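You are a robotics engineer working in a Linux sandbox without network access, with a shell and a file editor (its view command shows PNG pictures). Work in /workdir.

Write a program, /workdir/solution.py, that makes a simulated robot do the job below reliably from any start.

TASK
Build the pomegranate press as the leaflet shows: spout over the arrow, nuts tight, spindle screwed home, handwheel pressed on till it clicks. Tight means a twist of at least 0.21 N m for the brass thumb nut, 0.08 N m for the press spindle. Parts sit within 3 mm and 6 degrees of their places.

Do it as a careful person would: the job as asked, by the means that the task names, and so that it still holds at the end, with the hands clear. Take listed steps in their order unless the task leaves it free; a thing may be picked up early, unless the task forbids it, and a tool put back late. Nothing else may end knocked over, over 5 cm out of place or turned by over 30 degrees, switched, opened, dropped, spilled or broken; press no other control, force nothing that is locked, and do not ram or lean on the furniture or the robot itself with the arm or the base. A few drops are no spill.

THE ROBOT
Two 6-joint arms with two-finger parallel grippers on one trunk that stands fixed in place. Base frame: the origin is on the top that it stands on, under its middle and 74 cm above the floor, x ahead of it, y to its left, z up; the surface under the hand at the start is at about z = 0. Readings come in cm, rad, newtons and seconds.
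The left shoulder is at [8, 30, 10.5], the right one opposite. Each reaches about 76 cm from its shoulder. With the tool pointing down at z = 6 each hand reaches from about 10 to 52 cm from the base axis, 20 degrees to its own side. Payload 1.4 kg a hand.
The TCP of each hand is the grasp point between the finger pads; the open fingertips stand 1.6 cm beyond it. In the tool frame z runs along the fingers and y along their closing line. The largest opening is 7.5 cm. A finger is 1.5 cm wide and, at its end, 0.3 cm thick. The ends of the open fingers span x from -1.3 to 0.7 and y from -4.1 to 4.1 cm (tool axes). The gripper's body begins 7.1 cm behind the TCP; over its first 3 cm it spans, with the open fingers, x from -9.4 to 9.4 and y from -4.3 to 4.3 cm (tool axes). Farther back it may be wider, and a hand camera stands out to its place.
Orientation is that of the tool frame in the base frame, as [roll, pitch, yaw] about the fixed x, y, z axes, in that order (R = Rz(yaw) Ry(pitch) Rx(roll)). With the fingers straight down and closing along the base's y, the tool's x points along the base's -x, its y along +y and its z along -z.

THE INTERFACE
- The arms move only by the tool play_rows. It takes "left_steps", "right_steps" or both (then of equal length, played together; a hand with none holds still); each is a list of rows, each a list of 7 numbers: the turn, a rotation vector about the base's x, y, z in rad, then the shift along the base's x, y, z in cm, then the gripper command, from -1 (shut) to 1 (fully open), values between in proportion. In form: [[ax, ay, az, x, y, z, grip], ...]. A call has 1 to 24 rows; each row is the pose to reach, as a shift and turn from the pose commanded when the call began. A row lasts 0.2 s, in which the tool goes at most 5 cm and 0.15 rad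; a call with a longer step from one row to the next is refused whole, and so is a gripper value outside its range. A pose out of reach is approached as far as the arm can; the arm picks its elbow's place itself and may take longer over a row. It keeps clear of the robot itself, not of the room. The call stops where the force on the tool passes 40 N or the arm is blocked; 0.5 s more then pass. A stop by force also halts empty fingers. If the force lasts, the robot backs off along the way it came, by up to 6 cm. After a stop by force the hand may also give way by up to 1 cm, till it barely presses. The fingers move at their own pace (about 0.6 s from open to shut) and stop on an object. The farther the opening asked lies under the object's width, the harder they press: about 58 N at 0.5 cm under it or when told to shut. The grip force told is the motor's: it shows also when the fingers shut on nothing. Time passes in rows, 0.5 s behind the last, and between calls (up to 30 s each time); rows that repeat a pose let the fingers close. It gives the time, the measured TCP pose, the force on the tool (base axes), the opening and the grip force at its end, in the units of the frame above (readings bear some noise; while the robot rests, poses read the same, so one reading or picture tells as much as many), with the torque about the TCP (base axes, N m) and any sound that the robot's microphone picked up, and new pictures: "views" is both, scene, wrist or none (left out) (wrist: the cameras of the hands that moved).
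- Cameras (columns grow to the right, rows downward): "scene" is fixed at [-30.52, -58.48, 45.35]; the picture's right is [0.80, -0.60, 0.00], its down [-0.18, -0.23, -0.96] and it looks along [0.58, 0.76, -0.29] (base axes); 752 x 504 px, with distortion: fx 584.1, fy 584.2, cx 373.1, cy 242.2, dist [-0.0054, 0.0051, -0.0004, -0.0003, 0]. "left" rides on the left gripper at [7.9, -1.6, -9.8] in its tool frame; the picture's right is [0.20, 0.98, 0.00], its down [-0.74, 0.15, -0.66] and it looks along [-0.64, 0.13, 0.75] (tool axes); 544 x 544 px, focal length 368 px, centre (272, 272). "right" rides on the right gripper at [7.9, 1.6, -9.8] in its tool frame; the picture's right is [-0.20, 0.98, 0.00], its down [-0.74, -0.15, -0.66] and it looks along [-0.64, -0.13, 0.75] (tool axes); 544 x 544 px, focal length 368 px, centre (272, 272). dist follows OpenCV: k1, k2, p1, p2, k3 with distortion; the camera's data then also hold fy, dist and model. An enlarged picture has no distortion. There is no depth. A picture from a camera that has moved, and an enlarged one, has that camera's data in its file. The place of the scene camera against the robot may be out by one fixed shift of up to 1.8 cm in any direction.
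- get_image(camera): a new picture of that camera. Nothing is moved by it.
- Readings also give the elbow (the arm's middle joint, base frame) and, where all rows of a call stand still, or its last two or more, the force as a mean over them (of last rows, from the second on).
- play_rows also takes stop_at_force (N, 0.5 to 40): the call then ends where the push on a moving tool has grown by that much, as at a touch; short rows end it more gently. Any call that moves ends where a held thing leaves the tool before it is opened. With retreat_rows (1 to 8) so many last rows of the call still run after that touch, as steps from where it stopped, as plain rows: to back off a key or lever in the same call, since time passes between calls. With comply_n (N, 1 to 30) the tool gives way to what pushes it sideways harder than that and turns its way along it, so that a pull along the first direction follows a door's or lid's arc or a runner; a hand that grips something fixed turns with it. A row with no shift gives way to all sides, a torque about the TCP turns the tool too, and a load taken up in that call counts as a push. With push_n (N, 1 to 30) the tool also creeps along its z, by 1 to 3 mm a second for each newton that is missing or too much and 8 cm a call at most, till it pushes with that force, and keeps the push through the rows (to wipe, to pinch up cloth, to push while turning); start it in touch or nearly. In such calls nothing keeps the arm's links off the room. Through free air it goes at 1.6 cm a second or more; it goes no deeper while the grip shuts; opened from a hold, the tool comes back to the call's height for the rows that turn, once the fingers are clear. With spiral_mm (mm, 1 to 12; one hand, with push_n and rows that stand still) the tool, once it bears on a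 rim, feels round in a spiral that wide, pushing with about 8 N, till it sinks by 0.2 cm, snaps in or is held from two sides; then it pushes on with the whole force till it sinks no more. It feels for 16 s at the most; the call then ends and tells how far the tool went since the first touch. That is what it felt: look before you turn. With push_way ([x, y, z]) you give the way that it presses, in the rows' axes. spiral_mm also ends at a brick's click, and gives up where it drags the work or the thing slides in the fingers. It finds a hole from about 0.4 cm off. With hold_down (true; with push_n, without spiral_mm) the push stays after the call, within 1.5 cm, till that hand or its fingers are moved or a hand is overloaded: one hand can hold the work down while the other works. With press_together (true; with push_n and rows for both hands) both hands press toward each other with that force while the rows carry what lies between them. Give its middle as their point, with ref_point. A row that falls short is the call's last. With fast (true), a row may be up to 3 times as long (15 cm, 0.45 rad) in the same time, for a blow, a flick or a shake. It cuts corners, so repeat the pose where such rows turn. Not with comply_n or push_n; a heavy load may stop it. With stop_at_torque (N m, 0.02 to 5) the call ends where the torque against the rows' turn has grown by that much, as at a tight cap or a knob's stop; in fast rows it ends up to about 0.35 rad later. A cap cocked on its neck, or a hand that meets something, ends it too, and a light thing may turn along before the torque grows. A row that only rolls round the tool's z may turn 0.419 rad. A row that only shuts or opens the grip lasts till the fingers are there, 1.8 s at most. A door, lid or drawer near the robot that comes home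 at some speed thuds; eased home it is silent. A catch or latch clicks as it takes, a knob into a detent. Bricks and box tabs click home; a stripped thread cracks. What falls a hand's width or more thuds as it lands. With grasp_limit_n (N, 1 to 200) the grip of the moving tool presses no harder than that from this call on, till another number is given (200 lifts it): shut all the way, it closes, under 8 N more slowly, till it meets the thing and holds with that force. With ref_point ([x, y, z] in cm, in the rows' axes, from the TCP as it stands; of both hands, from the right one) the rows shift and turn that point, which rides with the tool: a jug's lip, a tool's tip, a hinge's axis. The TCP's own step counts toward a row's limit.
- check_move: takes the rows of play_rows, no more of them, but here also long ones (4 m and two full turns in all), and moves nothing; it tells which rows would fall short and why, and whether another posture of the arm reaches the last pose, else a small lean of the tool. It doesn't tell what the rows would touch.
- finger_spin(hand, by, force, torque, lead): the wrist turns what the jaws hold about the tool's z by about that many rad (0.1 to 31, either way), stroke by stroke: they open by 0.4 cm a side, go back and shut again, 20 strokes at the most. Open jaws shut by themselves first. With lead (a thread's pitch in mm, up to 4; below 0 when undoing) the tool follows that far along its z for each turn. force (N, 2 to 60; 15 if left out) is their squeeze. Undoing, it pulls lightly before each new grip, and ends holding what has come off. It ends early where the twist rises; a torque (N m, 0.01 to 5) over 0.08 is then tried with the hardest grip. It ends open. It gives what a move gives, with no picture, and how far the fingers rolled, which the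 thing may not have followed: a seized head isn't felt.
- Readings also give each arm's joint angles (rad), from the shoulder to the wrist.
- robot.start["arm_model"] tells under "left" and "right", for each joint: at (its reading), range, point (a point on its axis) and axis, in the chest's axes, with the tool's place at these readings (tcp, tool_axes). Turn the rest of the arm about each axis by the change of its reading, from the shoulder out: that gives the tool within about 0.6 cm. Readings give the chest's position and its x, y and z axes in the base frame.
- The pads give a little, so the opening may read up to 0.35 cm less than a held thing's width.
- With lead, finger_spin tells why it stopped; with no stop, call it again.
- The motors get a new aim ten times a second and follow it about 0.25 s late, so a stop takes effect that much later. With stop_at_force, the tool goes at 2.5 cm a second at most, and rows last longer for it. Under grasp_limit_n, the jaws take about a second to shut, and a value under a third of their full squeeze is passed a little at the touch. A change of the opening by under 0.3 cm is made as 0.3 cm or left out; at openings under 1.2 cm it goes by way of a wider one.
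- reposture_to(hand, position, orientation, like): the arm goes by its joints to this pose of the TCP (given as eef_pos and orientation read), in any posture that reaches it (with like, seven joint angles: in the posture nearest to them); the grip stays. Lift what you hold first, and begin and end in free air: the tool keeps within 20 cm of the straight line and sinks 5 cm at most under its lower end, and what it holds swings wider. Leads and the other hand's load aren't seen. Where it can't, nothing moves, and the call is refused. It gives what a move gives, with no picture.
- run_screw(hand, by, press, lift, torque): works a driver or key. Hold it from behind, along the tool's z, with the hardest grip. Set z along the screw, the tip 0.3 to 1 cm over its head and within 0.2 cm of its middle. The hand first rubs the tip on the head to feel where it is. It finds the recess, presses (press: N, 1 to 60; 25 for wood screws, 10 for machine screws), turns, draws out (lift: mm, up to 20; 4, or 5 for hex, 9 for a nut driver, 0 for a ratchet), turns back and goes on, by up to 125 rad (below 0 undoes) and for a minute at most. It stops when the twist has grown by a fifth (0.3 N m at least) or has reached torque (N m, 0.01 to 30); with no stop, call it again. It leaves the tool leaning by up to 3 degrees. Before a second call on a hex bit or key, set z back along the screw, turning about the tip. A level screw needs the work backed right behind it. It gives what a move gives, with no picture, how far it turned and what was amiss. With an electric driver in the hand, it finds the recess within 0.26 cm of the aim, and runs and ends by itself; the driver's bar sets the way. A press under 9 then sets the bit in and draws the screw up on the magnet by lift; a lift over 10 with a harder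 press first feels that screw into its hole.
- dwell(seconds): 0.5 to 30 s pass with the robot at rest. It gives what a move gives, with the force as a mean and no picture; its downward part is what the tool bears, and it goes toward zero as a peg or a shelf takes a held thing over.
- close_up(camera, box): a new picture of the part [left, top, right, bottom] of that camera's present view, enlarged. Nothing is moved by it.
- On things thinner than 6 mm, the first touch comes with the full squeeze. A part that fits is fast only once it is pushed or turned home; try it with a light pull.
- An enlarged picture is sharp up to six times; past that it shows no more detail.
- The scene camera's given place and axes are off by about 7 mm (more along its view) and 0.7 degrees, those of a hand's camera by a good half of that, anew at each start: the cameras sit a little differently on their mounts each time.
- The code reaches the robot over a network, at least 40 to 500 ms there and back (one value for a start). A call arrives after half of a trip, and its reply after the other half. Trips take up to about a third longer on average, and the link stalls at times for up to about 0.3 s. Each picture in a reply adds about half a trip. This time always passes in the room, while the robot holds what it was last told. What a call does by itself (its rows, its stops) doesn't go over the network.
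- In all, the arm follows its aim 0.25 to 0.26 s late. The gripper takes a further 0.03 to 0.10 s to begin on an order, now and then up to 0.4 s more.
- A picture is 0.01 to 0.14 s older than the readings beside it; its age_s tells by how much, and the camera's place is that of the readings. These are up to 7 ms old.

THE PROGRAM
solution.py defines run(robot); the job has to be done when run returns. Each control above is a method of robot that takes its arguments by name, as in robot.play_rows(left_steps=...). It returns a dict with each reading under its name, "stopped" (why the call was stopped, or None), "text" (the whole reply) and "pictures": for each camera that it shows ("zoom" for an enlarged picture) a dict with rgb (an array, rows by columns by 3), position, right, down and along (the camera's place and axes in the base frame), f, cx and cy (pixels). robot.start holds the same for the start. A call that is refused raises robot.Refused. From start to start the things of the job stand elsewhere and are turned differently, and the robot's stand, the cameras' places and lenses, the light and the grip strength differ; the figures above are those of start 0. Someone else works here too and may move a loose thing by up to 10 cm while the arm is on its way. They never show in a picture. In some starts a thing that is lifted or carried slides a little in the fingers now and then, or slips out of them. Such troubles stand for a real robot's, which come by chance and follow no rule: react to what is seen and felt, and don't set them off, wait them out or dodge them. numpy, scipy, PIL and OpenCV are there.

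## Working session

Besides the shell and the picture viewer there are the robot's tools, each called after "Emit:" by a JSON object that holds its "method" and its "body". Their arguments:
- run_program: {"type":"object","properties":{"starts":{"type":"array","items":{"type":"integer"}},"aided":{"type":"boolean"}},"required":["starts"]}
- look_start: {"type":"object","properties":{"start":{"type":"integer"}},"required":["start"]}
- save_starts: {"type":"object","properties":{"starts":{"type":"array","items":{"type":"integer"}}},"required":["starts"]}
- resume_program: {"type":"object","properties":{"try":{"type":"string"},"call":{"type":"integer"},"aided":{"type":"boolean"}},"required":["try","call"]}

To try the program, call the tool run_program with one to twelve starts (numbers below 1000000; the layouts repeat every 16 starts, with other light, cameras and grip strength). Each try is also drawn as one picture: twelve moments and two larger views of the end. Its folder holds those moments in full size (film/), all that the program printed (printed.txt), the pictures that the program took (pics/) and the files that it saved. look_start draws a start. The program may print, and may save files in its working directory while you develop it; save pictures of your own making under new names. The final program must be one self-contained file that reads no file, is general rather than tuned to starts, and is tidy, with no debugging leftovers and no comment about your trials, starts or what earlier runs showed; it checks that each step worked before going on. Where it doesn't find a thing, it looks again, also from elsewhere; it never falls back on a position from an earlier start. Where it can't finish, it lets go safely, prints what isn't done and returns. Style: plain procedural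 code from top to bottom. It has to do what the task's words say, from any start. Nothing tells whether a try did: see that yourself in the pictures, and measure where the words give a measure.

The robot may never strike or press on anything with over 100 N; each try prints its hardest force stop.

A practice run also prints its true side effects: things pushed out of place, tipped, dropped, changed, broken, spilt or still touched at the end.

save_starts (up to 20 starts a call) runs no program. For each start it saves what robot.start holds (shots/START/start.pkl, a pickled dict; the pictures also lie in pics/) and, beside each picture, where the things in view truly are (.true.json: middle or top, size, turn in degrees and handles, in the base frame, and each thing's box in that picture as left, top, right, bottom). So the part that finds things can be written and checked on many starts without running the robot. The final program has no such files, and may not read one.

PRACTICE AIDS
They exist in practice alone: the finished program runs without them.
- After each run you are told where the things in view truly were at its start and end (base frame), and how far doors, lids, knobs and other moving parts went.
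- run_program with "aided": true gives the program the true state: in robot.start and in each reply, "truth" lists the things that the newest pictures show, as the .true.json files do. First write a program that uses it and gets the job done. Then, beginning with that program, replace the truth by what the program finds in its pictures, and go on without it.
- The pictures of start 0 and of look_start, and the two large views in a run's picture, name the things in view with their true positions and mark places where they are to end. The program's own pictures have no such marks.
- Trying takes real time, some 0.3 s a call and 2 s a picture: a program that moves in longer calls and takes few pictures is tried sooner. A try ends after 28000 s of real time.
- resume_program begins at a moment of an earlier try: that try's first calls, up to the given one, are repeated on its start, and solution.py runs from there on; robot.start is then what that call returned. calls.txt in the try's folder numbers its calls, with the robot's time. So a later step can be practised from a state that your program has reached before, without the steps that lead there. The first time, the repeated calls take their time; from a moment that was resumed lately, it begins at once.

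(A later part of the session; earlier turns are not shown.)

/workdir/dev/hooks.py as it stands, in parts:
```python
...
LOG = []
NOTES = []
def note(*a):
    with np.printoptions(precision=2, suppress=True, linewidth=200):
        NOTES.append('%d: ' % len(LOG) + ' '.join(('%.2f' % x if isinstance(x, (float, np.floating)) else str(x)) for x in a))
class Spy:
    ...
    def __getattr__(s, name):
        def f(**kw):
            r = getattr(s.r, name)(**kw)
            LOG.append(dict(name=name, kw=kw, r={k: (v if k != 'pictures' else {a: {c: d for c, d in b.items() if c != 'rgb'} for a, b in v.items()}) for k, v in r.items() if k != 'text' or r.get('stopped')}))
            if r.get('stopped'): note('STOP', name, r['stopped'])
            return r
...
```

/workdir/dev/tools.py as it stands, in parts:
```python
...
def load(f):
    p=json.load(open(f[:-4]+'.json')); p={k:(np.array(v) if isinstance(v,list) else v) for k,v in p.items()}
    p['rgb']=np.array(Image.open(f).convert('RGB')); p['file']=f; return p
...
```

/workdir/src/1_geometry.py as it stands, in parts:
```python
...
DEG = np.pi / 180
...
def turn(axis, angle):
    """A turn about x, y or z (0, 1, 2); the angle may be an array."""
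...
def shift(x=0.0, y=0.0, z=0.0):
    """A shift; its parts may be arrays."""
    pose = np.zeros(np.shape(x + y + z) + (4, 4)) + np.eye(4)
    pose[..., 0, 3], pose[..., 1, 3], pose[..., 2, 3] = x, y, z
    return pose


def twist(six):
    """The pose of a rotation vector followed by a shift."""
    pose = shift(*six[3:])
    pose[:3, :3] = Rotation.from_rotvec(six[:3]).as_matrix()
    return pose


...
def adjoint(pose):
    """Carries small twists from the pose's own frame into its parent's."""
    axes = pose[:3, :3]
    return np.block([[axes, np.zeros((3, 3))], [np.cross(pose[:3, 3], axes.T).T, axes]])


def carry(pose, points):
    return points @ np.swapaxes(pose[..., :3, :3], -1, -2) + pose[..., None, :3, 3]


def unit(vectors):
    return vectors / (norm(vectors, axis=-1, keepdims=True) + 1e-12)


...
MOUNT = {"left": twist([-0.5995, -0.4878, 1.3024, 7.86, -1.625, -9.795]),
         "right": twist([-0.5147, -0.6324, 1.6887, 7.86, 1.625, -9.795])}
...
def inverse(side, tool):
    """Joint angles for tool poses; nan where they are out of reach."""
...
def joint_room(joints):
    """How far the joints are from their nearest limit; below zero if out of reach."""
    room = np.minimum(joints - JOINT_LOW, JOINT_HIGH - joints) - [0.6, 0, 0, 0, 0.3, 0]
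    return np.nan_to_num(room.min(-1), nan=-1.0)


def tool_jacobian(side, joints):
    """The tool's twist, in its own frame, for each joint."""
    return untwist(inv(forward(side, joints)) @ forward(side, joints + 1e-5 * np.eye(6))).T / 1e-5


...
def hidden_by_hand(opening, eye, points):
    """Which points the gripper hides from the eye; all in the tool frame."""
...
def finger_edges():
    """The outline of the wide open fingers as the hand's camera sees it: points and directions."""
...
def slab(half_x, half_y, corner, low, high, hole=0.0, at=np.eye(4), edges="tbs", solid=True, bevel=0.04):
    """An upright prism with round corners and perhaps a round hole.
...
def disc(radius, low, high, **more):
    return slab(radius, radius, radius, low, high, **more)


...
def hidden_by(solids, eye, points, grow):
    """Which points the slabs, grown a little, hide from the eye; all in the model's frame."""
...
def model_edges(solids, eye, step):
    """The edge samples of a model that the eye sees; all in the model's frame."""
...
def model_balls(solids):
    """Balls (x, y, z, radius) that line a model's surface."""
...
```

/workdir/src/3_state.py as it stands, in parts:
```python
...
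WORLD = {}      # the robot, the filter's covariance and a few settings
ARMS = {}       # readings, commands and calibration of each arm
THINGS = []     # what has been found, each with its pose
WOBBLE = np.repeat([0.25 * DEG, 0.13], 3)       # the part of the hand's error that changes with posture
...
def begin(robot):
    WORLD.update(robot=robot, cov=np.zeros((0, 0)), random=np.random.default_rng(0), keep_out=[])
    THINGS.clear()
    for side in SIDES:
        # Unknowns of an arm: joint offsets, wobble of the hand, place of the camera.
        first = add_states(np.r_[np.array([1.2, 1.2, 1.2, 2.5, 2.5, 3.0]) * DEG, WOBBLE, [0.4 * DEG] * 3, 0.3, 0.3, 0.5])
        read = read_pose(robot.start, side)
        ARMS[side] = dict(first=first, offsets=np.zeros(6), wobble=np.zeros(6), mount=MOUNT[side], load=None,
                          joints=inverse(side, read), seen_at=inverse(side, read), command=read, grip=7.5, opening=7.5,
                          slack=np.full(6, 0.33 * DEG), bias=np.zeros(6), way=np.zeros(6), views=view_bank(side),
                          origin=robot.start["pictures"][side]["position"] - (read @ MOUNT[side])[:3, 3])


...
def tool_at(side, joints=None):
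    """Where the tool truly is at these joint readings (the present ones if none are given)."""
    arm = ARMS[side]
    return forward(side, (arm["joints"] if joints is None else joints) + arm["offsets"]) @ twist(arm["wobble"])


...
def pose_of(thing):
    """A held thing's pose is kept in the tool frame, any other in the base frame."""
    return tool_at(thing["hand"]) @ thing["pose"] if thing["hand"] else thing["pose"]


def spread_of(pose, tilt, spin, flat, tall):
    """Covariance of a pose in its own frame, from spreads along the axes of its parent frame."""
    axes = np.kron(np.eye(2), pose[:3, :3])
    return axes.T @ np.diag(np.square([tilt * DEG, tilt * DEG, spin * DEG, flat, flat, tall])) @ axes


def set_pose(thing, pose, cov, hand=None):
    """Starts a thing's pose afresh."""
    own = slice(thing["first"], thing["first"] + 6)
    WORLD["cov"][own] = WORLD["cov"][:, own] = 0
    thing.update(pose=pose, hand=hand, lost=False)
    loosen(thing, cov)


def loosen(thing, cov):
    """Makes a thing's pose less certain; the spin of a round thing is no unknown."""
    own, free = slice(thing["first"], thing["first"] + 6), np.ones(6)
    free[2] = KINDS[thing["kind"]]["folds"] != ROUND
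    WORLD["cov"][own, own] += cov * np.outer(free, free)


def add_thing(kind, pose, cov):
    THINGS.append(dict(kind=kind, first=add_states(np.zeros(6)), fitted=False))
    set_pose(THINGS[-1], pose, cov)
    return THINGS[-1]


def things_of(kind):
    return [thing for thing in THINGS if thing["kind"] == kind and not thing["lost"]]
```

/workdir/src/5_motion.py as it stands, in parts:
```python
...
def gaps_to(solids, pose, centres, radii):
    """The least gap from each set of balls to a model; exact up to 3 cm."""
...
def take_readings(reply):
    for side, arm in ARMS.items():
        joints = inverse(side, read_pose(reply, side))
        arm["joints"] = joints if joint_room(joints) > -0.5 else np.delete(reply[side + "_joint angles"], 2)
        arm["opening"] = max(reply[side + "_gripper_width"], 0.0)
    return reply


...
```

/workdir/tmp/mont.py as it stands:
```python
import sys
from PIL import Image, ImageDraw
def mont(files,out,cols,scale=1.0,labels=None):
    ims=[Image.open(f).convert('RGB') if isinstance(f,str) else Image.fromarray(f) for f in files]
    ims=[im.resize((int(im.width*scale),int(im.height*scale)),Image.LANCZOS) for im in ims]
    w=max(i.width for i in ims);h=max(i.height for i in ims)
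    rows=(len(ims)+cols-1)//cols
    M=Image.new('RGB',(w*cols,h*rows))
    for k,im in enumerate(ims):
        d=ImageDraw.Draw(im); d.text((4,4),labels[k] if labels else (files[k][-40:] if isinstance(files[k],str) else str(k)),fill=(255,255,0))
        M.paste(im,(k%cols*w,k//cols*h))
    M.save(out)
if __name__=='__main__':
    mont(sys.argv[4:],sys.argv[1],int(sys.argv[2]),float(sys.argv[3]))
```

```bash
cd /workdir; cat runs/008_start0/notes.txt; ls runs/008_start0/pics/*png | tr '\n' ' ' | sed 's/runs.008_start0.pics.//g'; python tmp/mont.py tmp/a.png 3 1 $(ls runs/008_start0/pics/*png | tail -9)
```

```text
8: left 42 28 True [-0.36  0.11  1.43  1.44  0.95  1.85] [0.3  0.37 0.32 0.3  0.34 0.39]
11: left 45 55 True [ 0.15  0.12  1.42  1.46  2.36 -1.18] [0.29 0.38 0.35 0.29 0.38 0.42]
13: left 45 80 True [-0.37  0.24  1.29  1.41  2.33 -1.08] [0.29 0.38 0.37 0.27 0.41 0.43]
15: left 20 75 True [-0.75  0.37  1.16  1.48  2.25 -1.65] [0.3  0.42 0.39 0.27 0.41 0.43]
17: left 18 52 True [ 0.01 -0.26  1.84  1.42  2.42 -1.47] [0.31 0.47 0.43 0.32 0.47 0.41]
18: left 20 28 False [ 0.01 -0.26  1.84  1.42  2.42 -1.47] [0.31 0.47 0.43 0.32 0.47 0.41]
20: left 18 4 True [ 0.15 -0.41  1.97  1.47  0.83  1.55] [0.28 0.46 0.44 0.3  0.53 0.37]
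22: left 42 4 True [-0.36 -0.15  1.64  1.46  0.75  1.77] [0.28 0.47 0.46 0.27 0.54 0.35]
24: right 20 -22 True [-0.01 -0.27  1.76  1.46  0.98  1.31] [0.32 0.35 0.39 0.3  0.37 0.36]
27: right 42 -22 True [ 1.01 -0.07  1.67  1.39  2.27 -1.59] [0.3  0.35 0.39 0.3  0.4  0.38]
000_left.png 000_right.png 000_scene.png 001_left.png 004_right.png 011_left.png 015_left.png 018_left.png 020_left.png 023_left.png 027_left.png 030_left.png 032_right.png 036_right.png 
```

View /workdir/tmp/a.png

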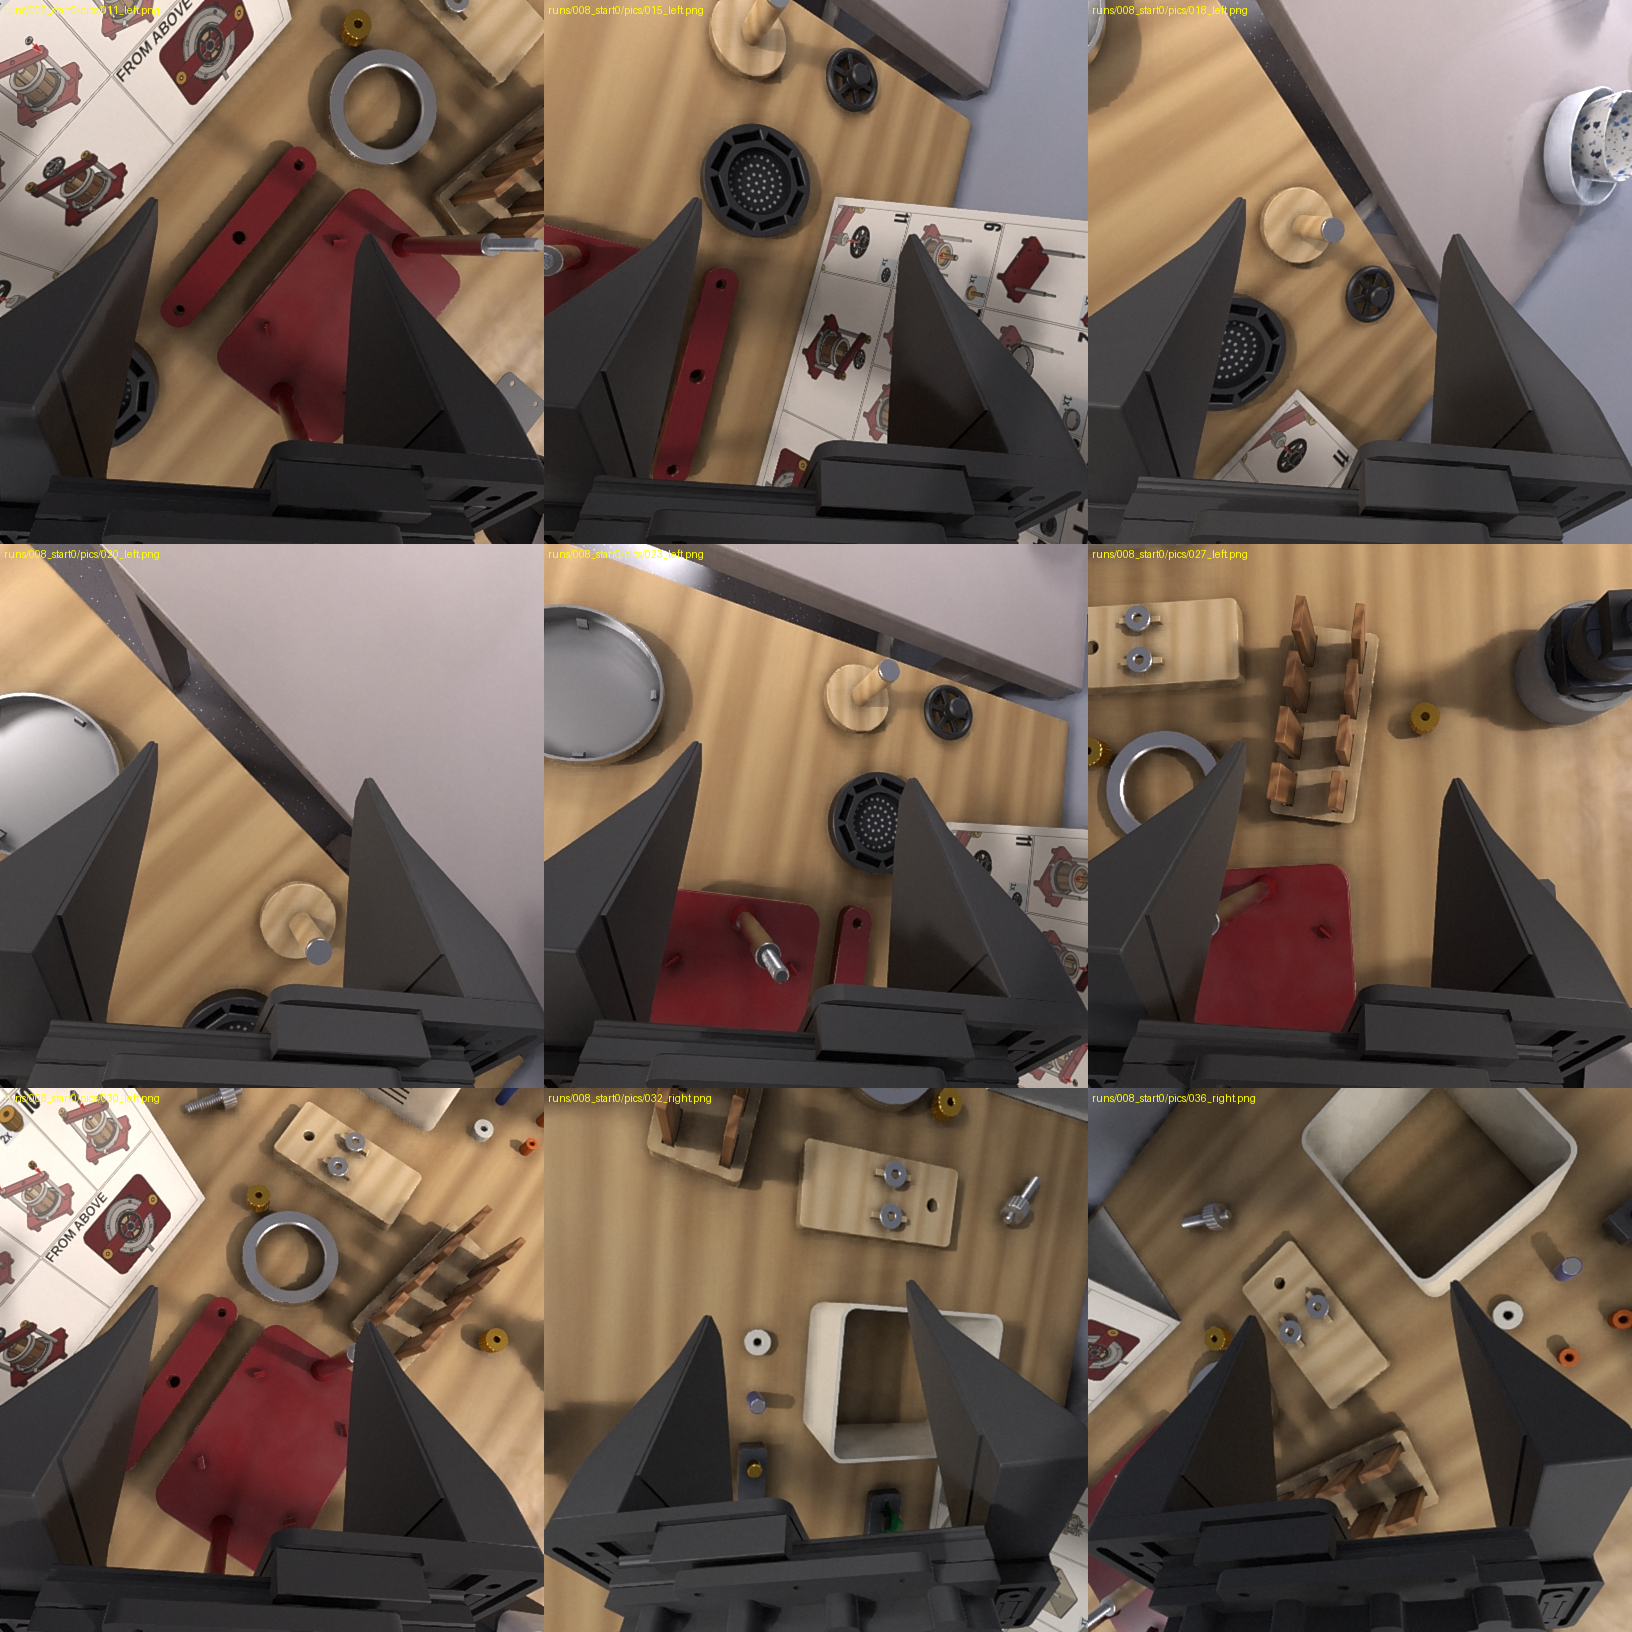

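```bash
cd /workdir && cat > src/4_vision.py <<'E'


# ---------------------------------------------------------------- edges in pictures

def project(shot, points):
    """Pixels of points that are given in the camera's frame."""
    return points[..., :2] * (shot["f"] / points[..., 2:].clip(1)) + shot["centre"]


def edge_geometry(shot, view, edges):
    """Pixels and normals of edge samples, and how the pixels move with a twist of the model."""
    points = carry(view, edges[:, :3])
    depth = points[:, 2:].clip(1)
    rates = (view[:2, :3] - (points[:, :2] / depth)[:, :, None] * view[2, :3]) * (shot["f"] / depth)[:, :, None]
    normals = unit(np.einsum("nij,nj->ni", rates, edges[:, 3:6]))[:, ::-1] * [1, -1]
    return project(shot, points), normals, np.concatenate([np.cross(edges[:, None, :3], rates), rates], 2)


def edge_maps(shot, blur):
    """For twelve directions, how surely an edge runs near each pixel; a low middle value where nothing is seen."""
    maps = shot["maps"]
    if not maps:
        level = cv2.blur(shot["image"][..., :1], (7, 7))[..., None] + 25
        across, down = (cv2.Sobel(shot["image"], -1, *order, scale=0.125) / level for order in ((1, 0), (0, 1)))
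        xx, yy, xy = (across * across).sum(2), (down * down).sum(2), (across * down).sum(2)
        power = np.array([(xx - yy) * float(np.cos(angle)) + xy * float(2 * np.sin(angle)) - (xx + yy) / 2
                          for angle in np.arange(12) * np.pi / 6]).clip(0)
        maps["raw"] = power / (power + 0.025 ** 2) * shot["open"]
    if blur not in maps:
        kernel = cv2.getStructuringElement(cv2.MORPH_ELLIPSE, (blur | 1, blur | 1))
        maps[blur] = np.array([np.where(shot["open"], cv2.GaussianBlur(cv2.dilate(one, kernel), (0, 0), blur / 2), 0.3)
                               for one in maps["raw"]])
    return maps[blur]


def edge_score(shot, pixels, normals, weights, blur):
    """How well each set of pixels lies on edges with these normals."""
    maps = edge_maps(shot, blur)
    bins = np.rint(np.arctan2(normals[:, 1], normals[:, 0]) * 12 / np.pi).astype(np.int32) % 12
    pixels = (pixels + 0.5).astype(np.int32).clip(0, len(maps[0]) - 1)
    return maps.ravel()[(bins * len(maps[0]) + pixels[..., 1]) * len(maps[0]) + pixels[..., 0]] @ (weights / weights.sum())


def nearest_edges(shot, pixels, normals, reach):
    """How far along each normal the nearest clear edge lies, and its contrast."""
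    ways = np.arange(-reach - 1, reach + 1.01, 0.5)
    line = pixels[:, None] + ways[:, None] * normals[:, None]
    colours = sum(cv2.remap(shot["image"], (line + aside * normals[:, None, ::-1] * [1, -1]).astype(np.float32), None,
                            cv2.INTER_LINEAR, borderMode=cv2.BORDER_REPLICATE) for aside in (-1.5, 0, 1.5)) / 3
    slope = norm(colours[:, 2:] - colours[:, :-2], axis=2) / (colours[..., 0].mean(1, keepdims=True) + 25)
    before, middle, after = slope[:, :-2], slope[:, 1:-1], slope[:, 2:]
    peaks = middle * ((middle >= before) & (middle > after))
    best = np.arange(len(pixels)), np.argmax(np.sqrt(peaks) * np.exp(-0.5 * np.square(ways[2:-2] / (0.6 * reach))), 1)
    bend = np.minimum(before[best] - 2 * middle[best] + after[best], -1e-6)
    return ways[2:-2][best[1]] + 0.25 * ((before[best] - after[best]) / bend).clip(-1, 1), peaks[best]


def search_pose(shot, view, edges, root):
    """Tries many twists of a model (root times unit normal numbers) and narrows down on the best one."""
    edges = edges[np.linspace(0, len(edges) - 1, min(len(edges), 160)).astype(int)]
    pixels, normals, motion = edge_geometry(shot, view, edges)
    _, sizes, ways = np.linalg.svd((motion @ root).reshape(-1, 6) / np.sqrt(len(edges)), full_matrices=False)
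    if sizes[0] < 1.0:
        return np.zeros(6)
    sizes, ways, random = sizes[sizes > 0.25], ways[sizes > 0.25], WORLD["random"]
    motion = (motion @ root @ ways.T).reshape(-1, len(sizes)).astype(np.float32)
    tries = random.normal(0, 1.2, (int(np.clip(100 * sizes[0] * sizes[:3].mean(), 500, 5000)), len(sizes)))
    for blur in [blur for blur in (8, 8, 4, 4, 2, 2, 1, 1) if blur <= max(2, 1.5 * sizes[0])]:
        moved = pixels.astype(np.float32) + (tries.astype(np.float32) @ motion.T).reshape(len(tries), -1, 2)
        scores = edge_score(shot, moved, normals, edges[:, 6], blur) - 0.005 * np.square(tries).sum(1)
        best = tries[np.argsort(-scores)[:max(12, len(tries) // 40)]]
        tries = np.vstack([best, best.repeat(20, 0) + random.normal(0, np.minimum(0.6 * blur / sizes, 0.7), (20 * len(best), len(sizes)))])
    return tries[0] @ ways


def match(shot, view, cov, edges_from):
    """Fits a model's edges to a picture.

    view carries the model into the camera's frame and cov is the covariance of
    that pose.  Gives the twist found, the edges' information on it, the share
    of the edges that were there, and their number; None if too little is in view.
    """
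    edges = edges_from(view)
    if edges[:, 6].sum() < 10:
        return None
    values, vectors = np.linalg.eigh(cov)
    root = vectors * np.sqrt(values.clip(0))
    guess = search_pose(shot, view, edges, root)
    for stage, reach in enumerate((3.5, 3, 2, 2, 2)):
        moved = view @ twist(root @ guess)
        edges = edges_from(moved) if stage == 0 and guess.any() else edges
        if edges[:, 6].sum() < 10:
            return None
        pixels, normals, motion = edge_geometry(shot, moved, edges)
        offsets, contrast = nearest_edges(shot, pixels, normals, reach)
        rates = np.einsum("ni,nij->nj", normals, motion)
        weights = edges[:, 6] * np.square((contrast / 0.06).clip(0, 1) / (1 + np.square(offsets / (0.35 * reach)))) / 0.6 ** 2
        information = rates.T * weights @ rates
        pull = rates.T @ (weights * offsets) + information @ root @ guess
        guess = np.linalg.solve(np.eye(6) + root.T @ information @ root, root.T @ pull)
    there = (contrast / 0.035).clip(0, 1) ** 2 * (np.abs(offsets) < 1.0)
    return dict(twist=root @ guess, information=information, pull=pull, surprise=norm(guess), pixels=pixels,
                share=there @ edges[:, 6] / edges[:, 6].sum(), count=edges[:, 6].sum(), there=there)


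# ---------------------------------------------------------------- the filter

def camera_of(shot):
    return tool_at(shot["side"], shot["joints"]) @ ARMS[shot["side"]]["mount"]


def take_shot(side):
    """Takes a picture with a hand's camera.  The hand's wobble fades with the way gone since the last one."""
    arm, picture = ARMS[side], WORLD["robot"].get_image(camera=side)["pictures"][side]
    place = shift(*(picture["position"] - arm["origin"]))
    place[:3, :3] = Rotation.from_matrix(np.transpose([picture[key] for key in ("right", "down", "along")])).as_matrix()
    joints = inverse(side, place @ inv(MOUNT[side]))
    arm["joints"] = joints if joint_room(joints) > -0.5 else arm["joints"]
    kept, own = np.exp(-(norm(arm["joints"] - arm["seen_at"]) / 0.8) ** 1.5 - 0.01), slice(arm["first"] + 6, arm["first"] + 12)
    arm.update(wobble=arm["wobble"] * kept, seen_at=arm["joints"])
    WORLD["cov"][own] *= kept
    WORLD["cov"][:, own] *= kept
    WORLD["cov"][own, own] += np.diag((1 - kept ** 2) * WOBBLE ** 2)
    colours = cv2.GaussianBlur(picture["rgb"].astype(np.float32), (0, 0), 0.7)
    shot = dict(side=side, joints=arm["joints"], opening=arm["opening"], f=picture["f"], maps={}, colours=colours,
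                centre=np.array([picture["cx"], picture["cy"]]) - 0.5, open=np.ones(colours.shape[:2], bool),
                image=cv2.transform(colours, np.array([[1 / 3, 1 / 3, 1 / 3], [2, -2, 0], [0, 1.5, -1.5]])))
    if arm["opening"] > 7.4 and not arm["load"] and arm.setdefault("finger_fits", 0) < 6:
        fit_fingers(shot)
    grid = np.stack(np.meshgrid(*[np.arange(1.5, len(colours), 4)] * 2), -1).reshape(-1, 2)
    rays = carry(arm["mount"], np.c_[(grid - shot["centre"]) / shot["f"], np.ones(len(grid))] * 30)
    covered = hidden_by_hand(arm["opening"], arm["mount"][:3, 3], rays).reshape(len(colours) // 4, -1).repeat(4, 0).repeat(4, 1)
    shot.update(open=np.pad(~covered[2:-2, 2:-2], 2), maps={}, grey=np.log(np.median(colours[covered], 0) + 5))
    for thing in THINGS:
        if not thing["hand"] and thing["kind"] != "base":
            loosen(thing, spread_of(thing["pose"], 0, 0.1, 0.01, 0))
    return shot


def hand_rates(side, joints):
    """The tool's twist in its own frame for each of the filter's unknowns."""
    arm, rates = ARMS[side], np.zeros((6, len(WORLD["cov"])))
    rates[:, arm["first"]:arm["first"] + 12] = np.c_[tool_jacobian(side, joints + arm["offsets"]), np.eye(6)]
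    return rates


def own_rates(first):
    return np.eye(len(WORLD["cov"]))[first:first + 6]


def view_rates(shot, thing):
    """A thing's twist against the camera for each of the filter's unknowns."""
    side, pose = shot["side"], pose_of(thing)
    rates = own_rates(thing["first"]) - adjoint(inv(pose) @ camera_of(shot)) @ own_rates(ARMS[side]["first"] + 12)
    rates -= adjoint(inv(pose) @ tool_at(side, shot["joints"])) @ hand_rates(side, shot["joints"])
    if thing["hand"]:
        rates += adjoint(inv(thing["pose"])) @ hand_rates(thing["hand"], ARMS[thing["hand"]]["joints"])
    return rates


def update(rates, information, pull, blur=0.015):
    """Takes a measurement of a twist into the filter; blur (cm) stands for what the models miss."""
    damping = inv(np.eye(6) + information @ np.diag(np.repeat([blur / 10, blur], 3) ** 2))
    information, pull, cov = damping @ information, damping @ pull, WORLD["cov"]
    gain = cov @ rates.T @ inv(np.eye(6) + information @ rates @ cov @ rates.T)
    change, cov = gain @ pull, cov - gain @ information @ rates @ cov
    WORLD["cov"] = (cov + cov.T) / 2
    for arm in ARMS.values():
        offsets, wobble, mount = change[arm["first"]:arm["first"] + 18].reshape(3, 6)
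        arm.update(offsets=arm["offsets"] + offsets, wobble=arm["wobble"] + wobble, mount=arm["mount"] @ twist(mount))
    for thing in THINGS:
        thing["pose"] = thing["pose"] @ twist(change[thing["first"]:thing["first"] + 6])


def fit_fingers(shot):
    """Finds the camera's place on the hand from the outline of the open fingers."""
    arm, edges = ARMS[shot["side"]], finger_edges()
    rates = -adjoint(arm["mount"]) @ own_rates(arm["first"] + 12)
    fit = match(shot, inv(arm["mount"]), rates @ WORLD["cov"] @ rates.T, lambda view: edges)
    note("fingers", shot["side"], fit["share"], fit["surprise"])  #DBG
    if fit["share"] > 0.7:
        update(rates, fit["information"], fit["pull"])
        arm["finger_fits"] += 1


def seen_by(shot, points, skip=None, in_hand=False):
    """Which points (camera frame) lie in the picture with no finger and no known thing before them."""
    camera, pixels = camera_of(shot), project(shot, points)
    seen = (pixels > 4).all(1) & (pixels < len(shot["image"]) - 5).all(1) & (points[:, 2] > 3)
    mount = ARMS[shot["side"]]["mount"]
    seen[seen] = ~hidden_by_hand(shot["opening"], mount[:3, 3], carry(mount, points[seen]))
    for other in THINGS:
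        if other is not skip and not other["lost"] and seen.any():
            frame, kind = inv(pose_of(other)) @ camera, KINDS[other["kind"]]
            middle = carry(inv(frame), kind["middle"][None])[0]
            if norm(np.cross(unit(points[seen]), middle), axis=1).min() < kind["radius"] + 0.2:
                seen[seen] = ~hidden_by(kind["solids"], frame[:3, 3], carry(frame, points[seen]), 0.08)
    return seen


def edges_in_view(shot, kind, view, skip=None):
    middle = carry(view, KINDS[kind]["middle"][None])[0]
    if np.abs(middle[:2]).max() > 0.75 * middle[2] + 1.3 * KINDS[kind]["radius"]:
        return np.zeros((0, 7))
    step = min(5.5 * norm(middle) / shot["f"], KINDS[kind]["radius"] / 7)
    edges = model_edges(KINDS[kind]["solids"], inv(view)[:3, 3], step)
    return edges[seen_by(shot, carry(view, edges[:, :3]), skip)]


def colour_fits(shot, kind, view, skip=None):
    """Whether a model's pixels have its colour, judged against the grey of the gripper."""
    points = carry(view, KINDS[kind]["balls"][:, :3])
    points = points * (1 - 0.7 / norm(points, axis=1, keepdims=True))
    columns, rows = np.rint(project(shot, points[seen_by(shot, points, skip)])).astype(int).T
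    if len(rows) == 0:
        return False
    red, green, blue = (np.log(shot["colours"][rows, columns] + 5) - shot["grey"]).T
    colour = np.median([red - green, green - blue, green], axis=1)
    WORLD["colour"] = colour  #DBG
    low, high = np.transpose(KINDS[kind]["colour"])
    return (colour > low).all() and (colour < high).all()


def fit_thing(shot, thing, extra=0):
    """Fits one thing and, if it is there, takes it into the filter.  None if it is out of view.

    extra is a covariance by which it may have moved unseen.
    """
    rates, view = view_rates(shot, thing), inv(camera_of(shot)) @ pose_of(thing)
    free = np.array([1, 1, KINDS[thing["kind"]]["folds"] != ROUND, 1, 1, 1])
    cov = rates @ WORLD["cov"] @ rates.T + extra * np.outer(free, free)
    fit = match(shot, view, cov, lambda view: edges_in_view(shot, thing["kind"], view, thing))
    if fit is None:
        return None
    there = fit["share"] > KINDS[thing["kind"]]["share"] + 3 / fit["count"] and fit["surprise"] < 5.5
    if there and np.trace(cov[3:, 3:]) > 0.5:
        there = colour_fits(shot, thing["kind"], view @ twist(fit["twist"]), thing)
    shot.setdefault("fits", []).append((thing["kind"], there, fit))  #DBG
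    if there:
        loosen(thing, extra * np.ones((6, 6)))
        update(rates, fit["information"], fit["pull"])
    if there or fit["count"] > 30:
        thing["misses"] = 0 if there else thing.get("misses", 0) + 1
    return there


def observe(side, focus=None, extra=0):
    """Takes a picture and fits all that it shows, the surest things first.

    The shot tells whether the thing in focus, which may have moved by extra, was there.
    """
    shot = take_shot(side)
    others = [thing for thing in THINGS if thing is not focus and not thing["lost"] and thing["hand"] in (None, side)]
    for thing in sorted(others, key=lambda thing: (thing["kind"] != "base", -KINDS[thing["kind"]]["radius"])):
        fit_thing(shot, thing)
    shot["there"] = focus and fit_thing(shot, focus, extra)
    show(shot)  #DBG
    return shot


# ---------------------------------------------------------------- finding things

def candidates(shot, kind, rest, around, within):
    """Poses in which a kind of thing, resting in this way, would explain edges of the picture; the best first."""
    camera, model, found = inv(camera_of(shot)), KINDS[kind], []
    folds = model["folds"] if abs(rest[2, 2]) > 0.99 else 1 + model["two_ended"]
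    cells = np.stack(np.meshgrid(np.arange(-10, 75, 9.0), np.arange(-65, 110, 9.0), 0.0), -1).reshape(-1, 3)
    local = carry(camera, cells)
    cells = cells[(np.abs(local[:, :2]).max(1) < 0.74 * local[:, 2] + 5) & (local[:, 1] < 0.45 * local[:, 2] + 5)
                  & (norm(local, axis=1) < 62) & (norm(cells[:, :2] - around[:2], axis=1) < within + 6)]
    for cell in cells:
        pixel = norm(carry(camera, cell[None])) / shot["f"]
        blur = 8 if model["radius"] / pixel > 45 and folds != ROUND else 4
        ways = np.arange(-4.5, 4.5, 0.85 * blur * pixel)
        moves = np.stack(np.meshgrid(ways, ways, 0.0), -1).reshape(-1, 3)
        steps = (moves @ camera[:3, :3].T).astype(np.float32)
        turns = 1 if folds == ROUND else int(2 * np.pi / folds * model["radius"] / pixel / (1.3 * blur)) + 1
        best = np.zeros((len(moves), 2))
        for yaw in np.arange(turns) * 2 * np.pi / folds / turns:
            view = camera @ shift(*cell) @ turn(2, yaw) @ rest
            edges = model_edges(model["solids"], inv(view)[:3, 3], model["radius"] / 6)
            points, normals = carry(view, edges[:, :3]).astype(np.float32), edge_geometry(shot, view, edges)[1]
            scores = edge_score(shot, project(shot, points + steps[:, None]), normals, edges[:, 6], blur)
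            best[scores > best[:, 0]] = np.c_[scores, np.full(len(scores), yaw)][scores > best[:, 0]]
        found.append(np.c_[cell + moves, best][best[:, 0] > 0.42])
    found, poses = np.vstack(found + [np.zeros((0, 5))]), []
    while len(found) and len(poses) < 8:
        x, y, _, _, yaw = found[np.argmax(found[:, 3])]
        poses.append(shift(x, y) @ turn(2, yaw) @ rest)
        found = found[norm(found[:, :2] - [x, y], axis=1) > 1.5]
    return poses


def overlaps(kind, pose):
    """Whether a thing in this pose would lie inside another that is known."""
    balls = KINDS[kind]["balls"]
    centres = carry(pose, balls[:, :3])[:, None]
    inside = [gaps_to(KINDS[other["kind"]]["solids"], other["pose"], centres, np.zeros(1)) < 0
              for other in THINGS if not (other["lost"] or other["hand"])]
    return bool(inside) and np.any(inside, 0).mean() > 0.2


def detect(shot, kind, rests, around, within):
    """Looks for a thing of a kind that is not known yet; gives the new thing or None."""
    model, best = KINDS[kind], (0, None, None)
    thing = next((thing for thing in THINGS if thing["kind"] == kind and thing["lost"]), None)
    thing = thing or add_thing(kind, np.eye(4), np.zeros((6, 6)))
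    for rest in rests:
        for pose in candidates(shot, kind, rest, around, within):
            set_pose(thing, pose, spread_of(pose, 0, 30, 5, model["perch"]))
            rates, view = view_rates(shot, thing), inv(camera_of(shot)) @ pose
            cov = rates @ WORLD["cov"] @ rates.T
            sight = np.cross(unit(inv(view)[:3, 3] - model["middle"]), np.c_[-np.cross(np.eye(3), model["middle"]).T * -1, np.eye(3)].T).T
            pinned = np.vstack([sight / 0.4, np.r_[pose[2, :3], 0, 0, 0] * model["radius"] / 0.6])
            cov = cov - cov @ pinned.T @ inv(np.eye(4) + pinned @ cov @ pinned.T) @ pinned @ cov
            fit = match(shot, view, cov, lambda view: edges_in_view(shot, kind, view, thing))
            thing["lost"] = True
            if fit:
                whole = model_edges(model["solids"], inv(view)[:3, 3], min(5.5 * norm(view[:3, 3]) / shot["f"], model["radius"] / 7))
                merit = fit["share"] - 0.25 * max(0, 0.8 - fit["count"] / whole[:, 6].sum()) - 2 / fit["count"]
                okay = colour_fits(shot, kind, view @ twist(fit["twist"])) and not overlaps(kind, pose @ twist(fit["twist"]))
                if merit > 0.5: note("cand", kind, (pose @ twist(fit["twist"]))[:3, 3], "share", fit["share"], "n", int(fit["count"]), "merit", merit, WORLD.get("colour"), okay)  #DBG
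                if okay and merit > max(best[0], model["share"] + 0.15):
                    best = merit, pose, fit
    thing["lost"] = True
    if best[1] is None:
        return None
    _, pose, fit = best
    set_pose(thing, pose, spread_of(pose, 0, 30, 5, model["perch"]))
    update(view_rates(shot, thing), fit["information"], fit["pull"])
    shot.setdefault("fits", []).append((kind, True, fit))  #DBG
    return thing
E
python - <<'E'
import re
s=open('/workdir/src/4_vision.py').read()
s=s.replace('''            sight = np.cross(unit(inv(view)[:3, 3] - model["middle"]), np.c_[-np.cross(np.eye(3), model["middle"]).T * -1, np.eye(3)].T).T
''','''            drift = np.vstack([np.cross(np.eye(3), model["middle"]), np.eye(3)])
            sight = np.cross(unit(inv(view)[:3, 3] - model["middle"]), drift).T
''')
open('/workdir/src/4_vision.py','w').write(s)
E
cat > src/2_parts.py <<'E'


# ---------------------------------------------------------------- the parts

ROUND = 24      # a round part looks the same after any turn; it is planned in this many steps
ANY = (-9, 9)
# Ranges of log(red / green), log(green / blue) and log(green) against the gripper's grey.
RED, BLACK, STEEL = [ANY, ANY, ANY], [ANY, ANY, ANY], [ANY, ANY, ANY]
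BRASS, OAK, PINE, PAPER = [ANY, ANY, ANY], [ANY, ANY, ANY], [ANY, ANY, ANY], [ANY, ANY, ANY]


def kind_of(solids, colour, folds=1, two_ended=False, perch=0.03, share=0.5):
    """A model with the turns about z that leave it alike (folds), how high it may perch on other
    things, and the share of its edges that a picture has to show."""
    balls = model_balls(solids)
    middle = (balls[:, :3].min(0) + balls[:, :3].max(0)) / 2
    return dict(solids=solids, colour=colour, folds=folds, two_ended=two_ended, perch=perch, share=share, balls=balls,
                middle=middle, radius=(norm(balls[:, :3] - middle, axis=1) + balls[:, 3]).max())


def cut_out(half_x, half_y, corner, top, at):
    return slab(half_x, half_y, corner, top - 0.5, top, at=at, edges="c", solid=False, bevel=0)


def moved_by(solids, pose):
    return [dict(piece, at=pose @ piece["at"], middle=carry(pose, piece["middle"][None])[0]) for piece in solids]


D = dict(base_a=11.0, base_b=7.5, base_r=2.0, base_z0=2.8, base_z1=4.0, base_p=9.2, base_pr=0.75, base_sh=16.0, base_top=19.6, base_tr=0.4,
         floor_r=5.7, floor_h=1.8, floor_in=3.35, floor_sr=4.4, floor_sa=1.5, floor_sb=0.45,
         hoop_r=5.55, hoop_h=1.8, hoop_in=4.07, bar_a=10.9, bar_b=1.7, bar_r=1.6, bar_h=1.6, bar_p=9.2, bar_hr=0.45, bar_mr=0.6,
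         pan_r=7.0, pan_h=2.2, pan_in=6.7, pan_sz=0.9, pan_sr=0.5, pan_sl=9.4,
         plunger_r=3.85, plunger_h=1.2, plunger_sr=1.1, plunger_top=8.3, stave_a=1.45, stave_b=0.4, stave_h=7.5,
         nut_r=1.4, nut_h=2.0, nut_in=0.4, washer_r=1.2, washer_in=0.45, washer_h=0.3,
         wheel_r=3.0, wheel_in=2.35, wheel_h=0.7, wheel_hr=0.9, wheel_top=2.2,
         spindle_r=0.55, spindle_z0=4.3, spindle_z1=6.2, spindle_hr=1.4, spindle_pr=0.45, spindle_top=7.2,
         rack_a=9.5, rack_b=4.0, rack_r=0.8, rack_h=2.0, block_a=7.0, block_b=3.7, block_r=0.8, block_h=1.8, block_w=1.5, block_hole=4.8, block_hr=0.6,
         leaflet_a=20, leaflet_b=14, leaflet_t=55)
def make_kinds(D):
    global RACK_PLACES, BLOCK_PLACES
    RACK_PLACES = [shift(x, y, 0.5) for x in (-6.75, -2.25, 2.25, 6.75) for y in (-2.4, 2.4)]
    BLOCK_PLACES = [shift(D["block_w"], y, 2.5) for y in (-2, 2)]
    K = {
        "base": kind_of([slab(D["base_a"], D["base_b"], D["base_r"], D["base_z0"], D["base_z1"], bevel=0.15)] + [piece for x in (-D["base_p"], D["base_p"]) for piece in (
            disc(1.1, 0, 5.2, at=shift(x), edges=""), disc(D["base_pr"], 5.2, D["base_sh"], at=shift(x), edges="ts"),
            disc(D["base_tr"], D["base_sh"], D["base_top"], at=shift(x), edges="ts", bevel=0.1))], RED, 2),
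        "pan": kind_of([disc(D["pan_r"], 0, D["pan_h"], hole=D["pan_in"], edges="tbsT"), disc(6.9, 0, 0.3, edges=""),
                        disc(D["pan_sr"], 7.0, D["pan_sl"], at=shift(z=D["pan_sz"]) @ turn(0, np.pi / 2), edges="ts")], STEEL),
        "floor": kind_of([disc(D["floor_r"], 0, D["floor_h"], hole=D["floor_in"], edges="tbsT"), disc(3.5, 0, 0.5, edges="")]
                         + [cut_out(D["floor_sa"], D["floor_sb"], 0.02, D["floor_h"], turn(2, k * np.pi / 4) @ shift(y=D["floor_sr"])) for k in range(8)], BLACK, 8),
        "stave": kind_of([slab(D["stave_a"], D["stave_b"], 0.06, 0, D["stave_h"], bevel=0.06)], OAK, 2, True),
        "hoop": kind_of([disc(D["hoop_r"], 0, D["hoop_h"], hole=D["hoop_in"], edges="tbsT", bevel=0.08)], STEEL, ROUND),
        "plunger": kind_of([disc(D["plunger_r"], 0, D["plunger_h"], bevel=0.1), disc(D["plunger_sr"], D["plunger_h"], D["plunger_top"], edges="ts")], PINE, ROUND),
        "bar": kind_of([slab(D["bar_a"], D["bar_b"], D["bar_r"], 0, D["bar_h"], bevel=0.1)]
                       + [cut_out(r, r, r, D["bar_h"], shift(x)) for x, r in ((-D["bar_p"], D["bar_hr"]), (0, D["bar_mr"]), (D["bar_p"], D["bar_hr"]))], RED, 2),
        "washer": kind_of([disc(D["washer_r"], 0, D["washer_h"], hole=D["washer_in"], edges="tbT")], STEEL, ROUND, True),
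        "nut": kind_of([disc(D["nut_r"], 0, D["nut_h"], hole=D["nut_in"], edges="tbsTB")], BRASS, ROUND, True, perch=0.6),
        "spindle": kind_of([disc(D["spindle_r"], 0, D["spindle_z0"], edges="bs"), disc(D["spindle_hr"], D["spindle_z0"], D["spindle_z1"]),
                            disc(D["spindle_pr"], D["spindle_z1"], D["spindle_top"], edges="ts")], STEEL, ROUND, perch=0.3),
        "wheel": kind_of([disc(D["wheel_r"], 0, D["wheel_h"], hole=D["wheel_in"], edges="tbT", bevel=0.2), disc(D["wheel_hr"], 0, D["wheel_top"], edges="ts", bevel=0.1)], BLACK, ROUND),
        "rack": kind_of([slab(D["rack_a"], D["rack_b"], D["rack_r"], 0, D["rack_h"])], PINE, 2),
        "block": kind_of([slab(D["block_a"], D["block_b"], D["block_r"], 0, D["block_h"]), cut_out(D["block_hr"], D["block_hr"], D["block_hr"], D["block_h"], shift(D["block_hole"]))], PINE),
        "leaflet": kind_of([slab(D["leaflet_a"], D["leaflet_b"], 0.02, -0.2, 0, at=turn(0, D["leaflet_t"] * DEG) @ shift(y=D["leaflet_b"]), edges="t")], PAPER),
    }
    K["full rack"] = kind_of(K["rack"]["solids"] + [piece for place in RACK_PLACES for piece in moved_by(K["stave"]["solids"], place)], PINE, 2)
    K["full block"] = kind_of(K["block"]["solids"] + [piece for place in BLOCK_PLACES for piece in moved_by(K["washer"]["solids"], place)], PINE)
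    return K
KINDS = make_kinds(D)
E
cat >> dev/hooks.py <<'E'
SHOW = dict(on=True, dir='.')
def show(shot, name=None):
    note('fits', ' '.join('%s%s:%.2f/%d/%.1f' % ('' if t else '!', k[:5], f['share'], f['count'], f['surprise']) for k, t, f in shot.get('fits', [])))
    if not SHOW['on']: return
    im = cv2.resize(shot['colours'].clip(0, 255).astype(np.uint8)[..., ::-1], None, fx=1.5, fy=1.5, interpolation=cv2.INTER_CUBIC)
    for k, t, f in shot.get('fits', []):
        for (u, v), g in zip(f['pixels'], f['there']):
            cv2.circle(im, (int(((u + .5) * 1.5 - .5) * 16), int(((v + .5) * 1.5 - .5) * 16)), 14, ((0, 255, 0) if t else (0, 255, 255)) if g > 0.5 else ((255, 160, 0) if t else (255, 0, 255)), -1, cv2.LINE_AA, 4)
    cv2.imwrite('%s/v%04d.jpg' % (SHOW['dir'], len(LOG)), im, [cv2.IMWRITE_JPEG_QUALITY, 88])
E
cat > dev/replay.py <<'E'
"""offline access to the pictures of a run"""
import pickle,glob,sys,os,time,numpy as np
from PIL import Image
sys.path.insert(0,'/workdir/tmp'); from mont import mont
exec(''.join(open(f).read() for f in sorted(glob.glob('/workdir/src/[0-9]*.py')))+open('/workdir/dev/hooks.py').read())
np.set_printoptions(precision=2,suppress=True,linewidth=200)
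class Tape:
    Refused=RuntimeError
    def __init__(s,run):
        d=pickle.load(open(f'/workdir/runs/{run}/log.pkl','rb')); s.start=d['start']; s.log=d['log']; s.run=run
        files=[f for f in sorted(glob.glob(f'/workdir/runs/{run}/pics/*.png')) if '/000_' not in f]
        s.shots=[i for i,e in enumerate(s.log) if e['r'].get('pictures')]; s.files=dict(zip(s.shots,files))
    def seek(s,i):
        s.i=i; LOG[:]=[0]*(i+1)
        for e in s.log[:i][::-1]:
            if 'left_eef_pos' in e['r']: take_readings(e['r']); break
        return s.log[i]['kw']['camera']
    def get_image(s,camera):
        r=s.log[s.i]['r']; k=list(r['pictures'])[0]
        return dict(pictures={camera:dict(r['pictures'][k],rgb=np.array(Image.open(s.files[s.i]).convert('RGB')))})
view_bank=lambda side: None
E
cat > tmp/t.py <<'E'
exec(open('/workdir/dev/replay.py').read())
tape=Tape(sys.argv[1]); begin(tape); SHOW['dir']='/workdir/tmp/v'; os.system('rm -rf /workdir/tmp/v; mkdir -p /workdir/tmp/v')
up=[np.eye(4)]
WANT={'base':(1,up),'full rack':(1,up),'bar':(1,up),'pan':(1,up),'floor':(1,up),'hoop':(1,up),'full block':(1,up),'plunger':(1,up),'wheel':(1,up),'nut':(2,up),'spindle':(1,[shift(z=0.55)@turn(1,79*DEG)])}
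for i in tape.shots:
    t=time.time(); side=tape.seek(i); shot=observe(side); t1=time.time()
    if i>6:
      for kind,(n,rests) in WANT.items():
        while len(things_of(kind))<n and detect(shot,kind,rests,np.zeros(2),200): note('FOUND',kind)
      show(shot)
    note('time',t1-t,time.time()-t1,ARMS[side]['offsets']/DEG)
print('\n'.join(NOTES))
for t in THINGS: print(t['kind'],t['lost'],t['pose'][:3,3],np.degrees(np.arctan2(t['pose'][1,0],t['pose'][0,0])).round(1))
E
python tmp/t.py 008_start0 > tmp/out.txt; grep -v cand tmp/out.txt | cut -c1-200 | head -90
```

```text
1: fingers left 0.98 1.61
1: fits 
1: time 0.27 0.00 [0. 0. 0. 0. 0. 0.]
4: fingers right 0.97 2.81
4: fits 
4: time 0.19 0.00 [0. 0. 0. 0. 0. 0.]
9: fingers left 0.99 0.48
9: fits 
9: FOUND base
9: FOUND bar
9: FOUND hoop
9: FOUND nut
9: FOUND nut
9: fits base:0.80/153/1.3 bar:1.00/115/1.0 hoop:0.79/93/3.1 nut:0.73/76/2.2 nut:0.72/78/2.6
9: time 0.05 29.94 [-0.13  0.05  0.01 -1.16 -0.65 -0.92]
12: fingers left 0.95 0.90
12: fits base:1.00/61/1.5 bar:0.79/62/1.0 !nut:0.50/76/0.6
12: FOUND floor
12: FOUND spindle
12: fits base:1.00/61/1.5 bar:0.79/62/1.0 !nut:0.50/76/0.6 floor:0.98/159/0.8 spind:0.70/48/0.9
12: time 0.26 17.24 [-0.39 -0.47  0.46  0.39 -0.84 -3.13]
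14: fingers left 0.99 0.57
14: fits floor:0.99/70/1.8 spind:0.74/25/1.2
14: FOUND plunger
14: fits floor:0.99/70/1.8 spind:0.74/25/1.2 plung:0.87/90/2.0
14: time 0.17 13.18 [-0.29 -0.66  0.69  0.47 -0.98 -3.11]
16: fingers left 0.99 0.43
16: fits plung:0.92/86/2.2
16: FOUND pan
16: fits plung:0.92/86/2.2 pan:0.89/35/2.3
16: time 0.16 15.83 [-0.37 -0.46  0.58  0.54 -1.07 -3.13]
18: fingers left 0.99 0.47
18: fits base:0.84/78/1.3 bar:0.98/35/0.4 pan:0.85/80/2.2 floor:0.94/112/1.0 plung:0.94/75/1.1 spind:0.64/28/0.5
18: fits base:0.84/78/1.3 bar:0.98/35/0.4 pan:0.85/80/2.2 floor:0.94/112/1.0 plung:0.94/75/1.1 spind:0.64/28/0.5
18: time 0.21 10.30 [ 0.2  -0.36  0.45  0.53 -1.05 -2.92]
21: fits base:0.89/75/1.2 hoop:0.84/44/3.3 nut:0.65/35/4.8
21: FOUND full rack
21: fits base:0.89/75/1.2 hoop:0.84/44/3.3 nut:0.65/35/4.8 full :0.87/364/1.1
21: time 0.14 11.43 [-0.01 -0.54  0.7   0.44 -0.99 -2.96]
23: fits base:0.97/96/2.4 bar:0.63/82/0.7 full :0.90/249/1.3 hoop:0.81/92/1.2 nut:0.71/76/0.3 nut:0.58/76/0.1
23: FOUND wheel
23: fits base:0.97/96/2.4 bar:0.63/82/0.7 full :0.90/249/1.3 hoop:0.81/92/1.2 nut:0.71/76/0.3 nut:0.58/76/0.1 wheel:0.69/50/0.8
23: time 0.13 4.02 [-0.08 -0.56  0.65  0.52 -1.04 -2.97]
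25: fingers right 0.99 0.59
25: fits full :0.81/85/1.9 hoop:0.79/14/2.7 !nut:0.53/64/1.5
25: fits full :0.81/85/1.9 hoop:0.79/14/2.7 !nut:0.53/64/1.5
25: time 0.22 3.74 [ 1.11 -1.25 -0.66 -0.65  0.94 -2.04]
28: fingers right 1.00 0.69
28: fits base:0.81/15/2.3 full :0.85/67/1.3 hoop:1.00/12/0.7 !wheel:0.30/41/0.2 nut:0.77/56/1.0
28: fits base:0.81/15/2.3 full :0.85/67/1.3 hoop:1.00/12/0.7 !wheel:0.30/41/0.2 nut:0.77/56/1.0
28: time 0.24 3.74 [ 1.31 -0.44 -0.39 -1.7   0.27 -2.25]
base False [29.62 28.35 -0.01] 90.8
full rack False [24.06  3.97 -0.  ] 79.9
bar False [42.19 28.78  0.01] 91.2
pan False [11.55 55.3   0.01] -48.8
floor False [42.91 49.17 -0.02] 34.4
hoop False [39.7   9.6  -0.01] 0.0
full block True [55.59 19.61  0.  ] -78.8
plunger False [38.06 62.72  0.02] 0.0
wheel False [67.28  8.8   0.  ] 0.0
nut False [46.87  5.73 -0.12] 0.0
nut False [55.51 34.54  1.5 ] 0.0
spindle False [39.6  50.81  0.3 ] -27.7
```

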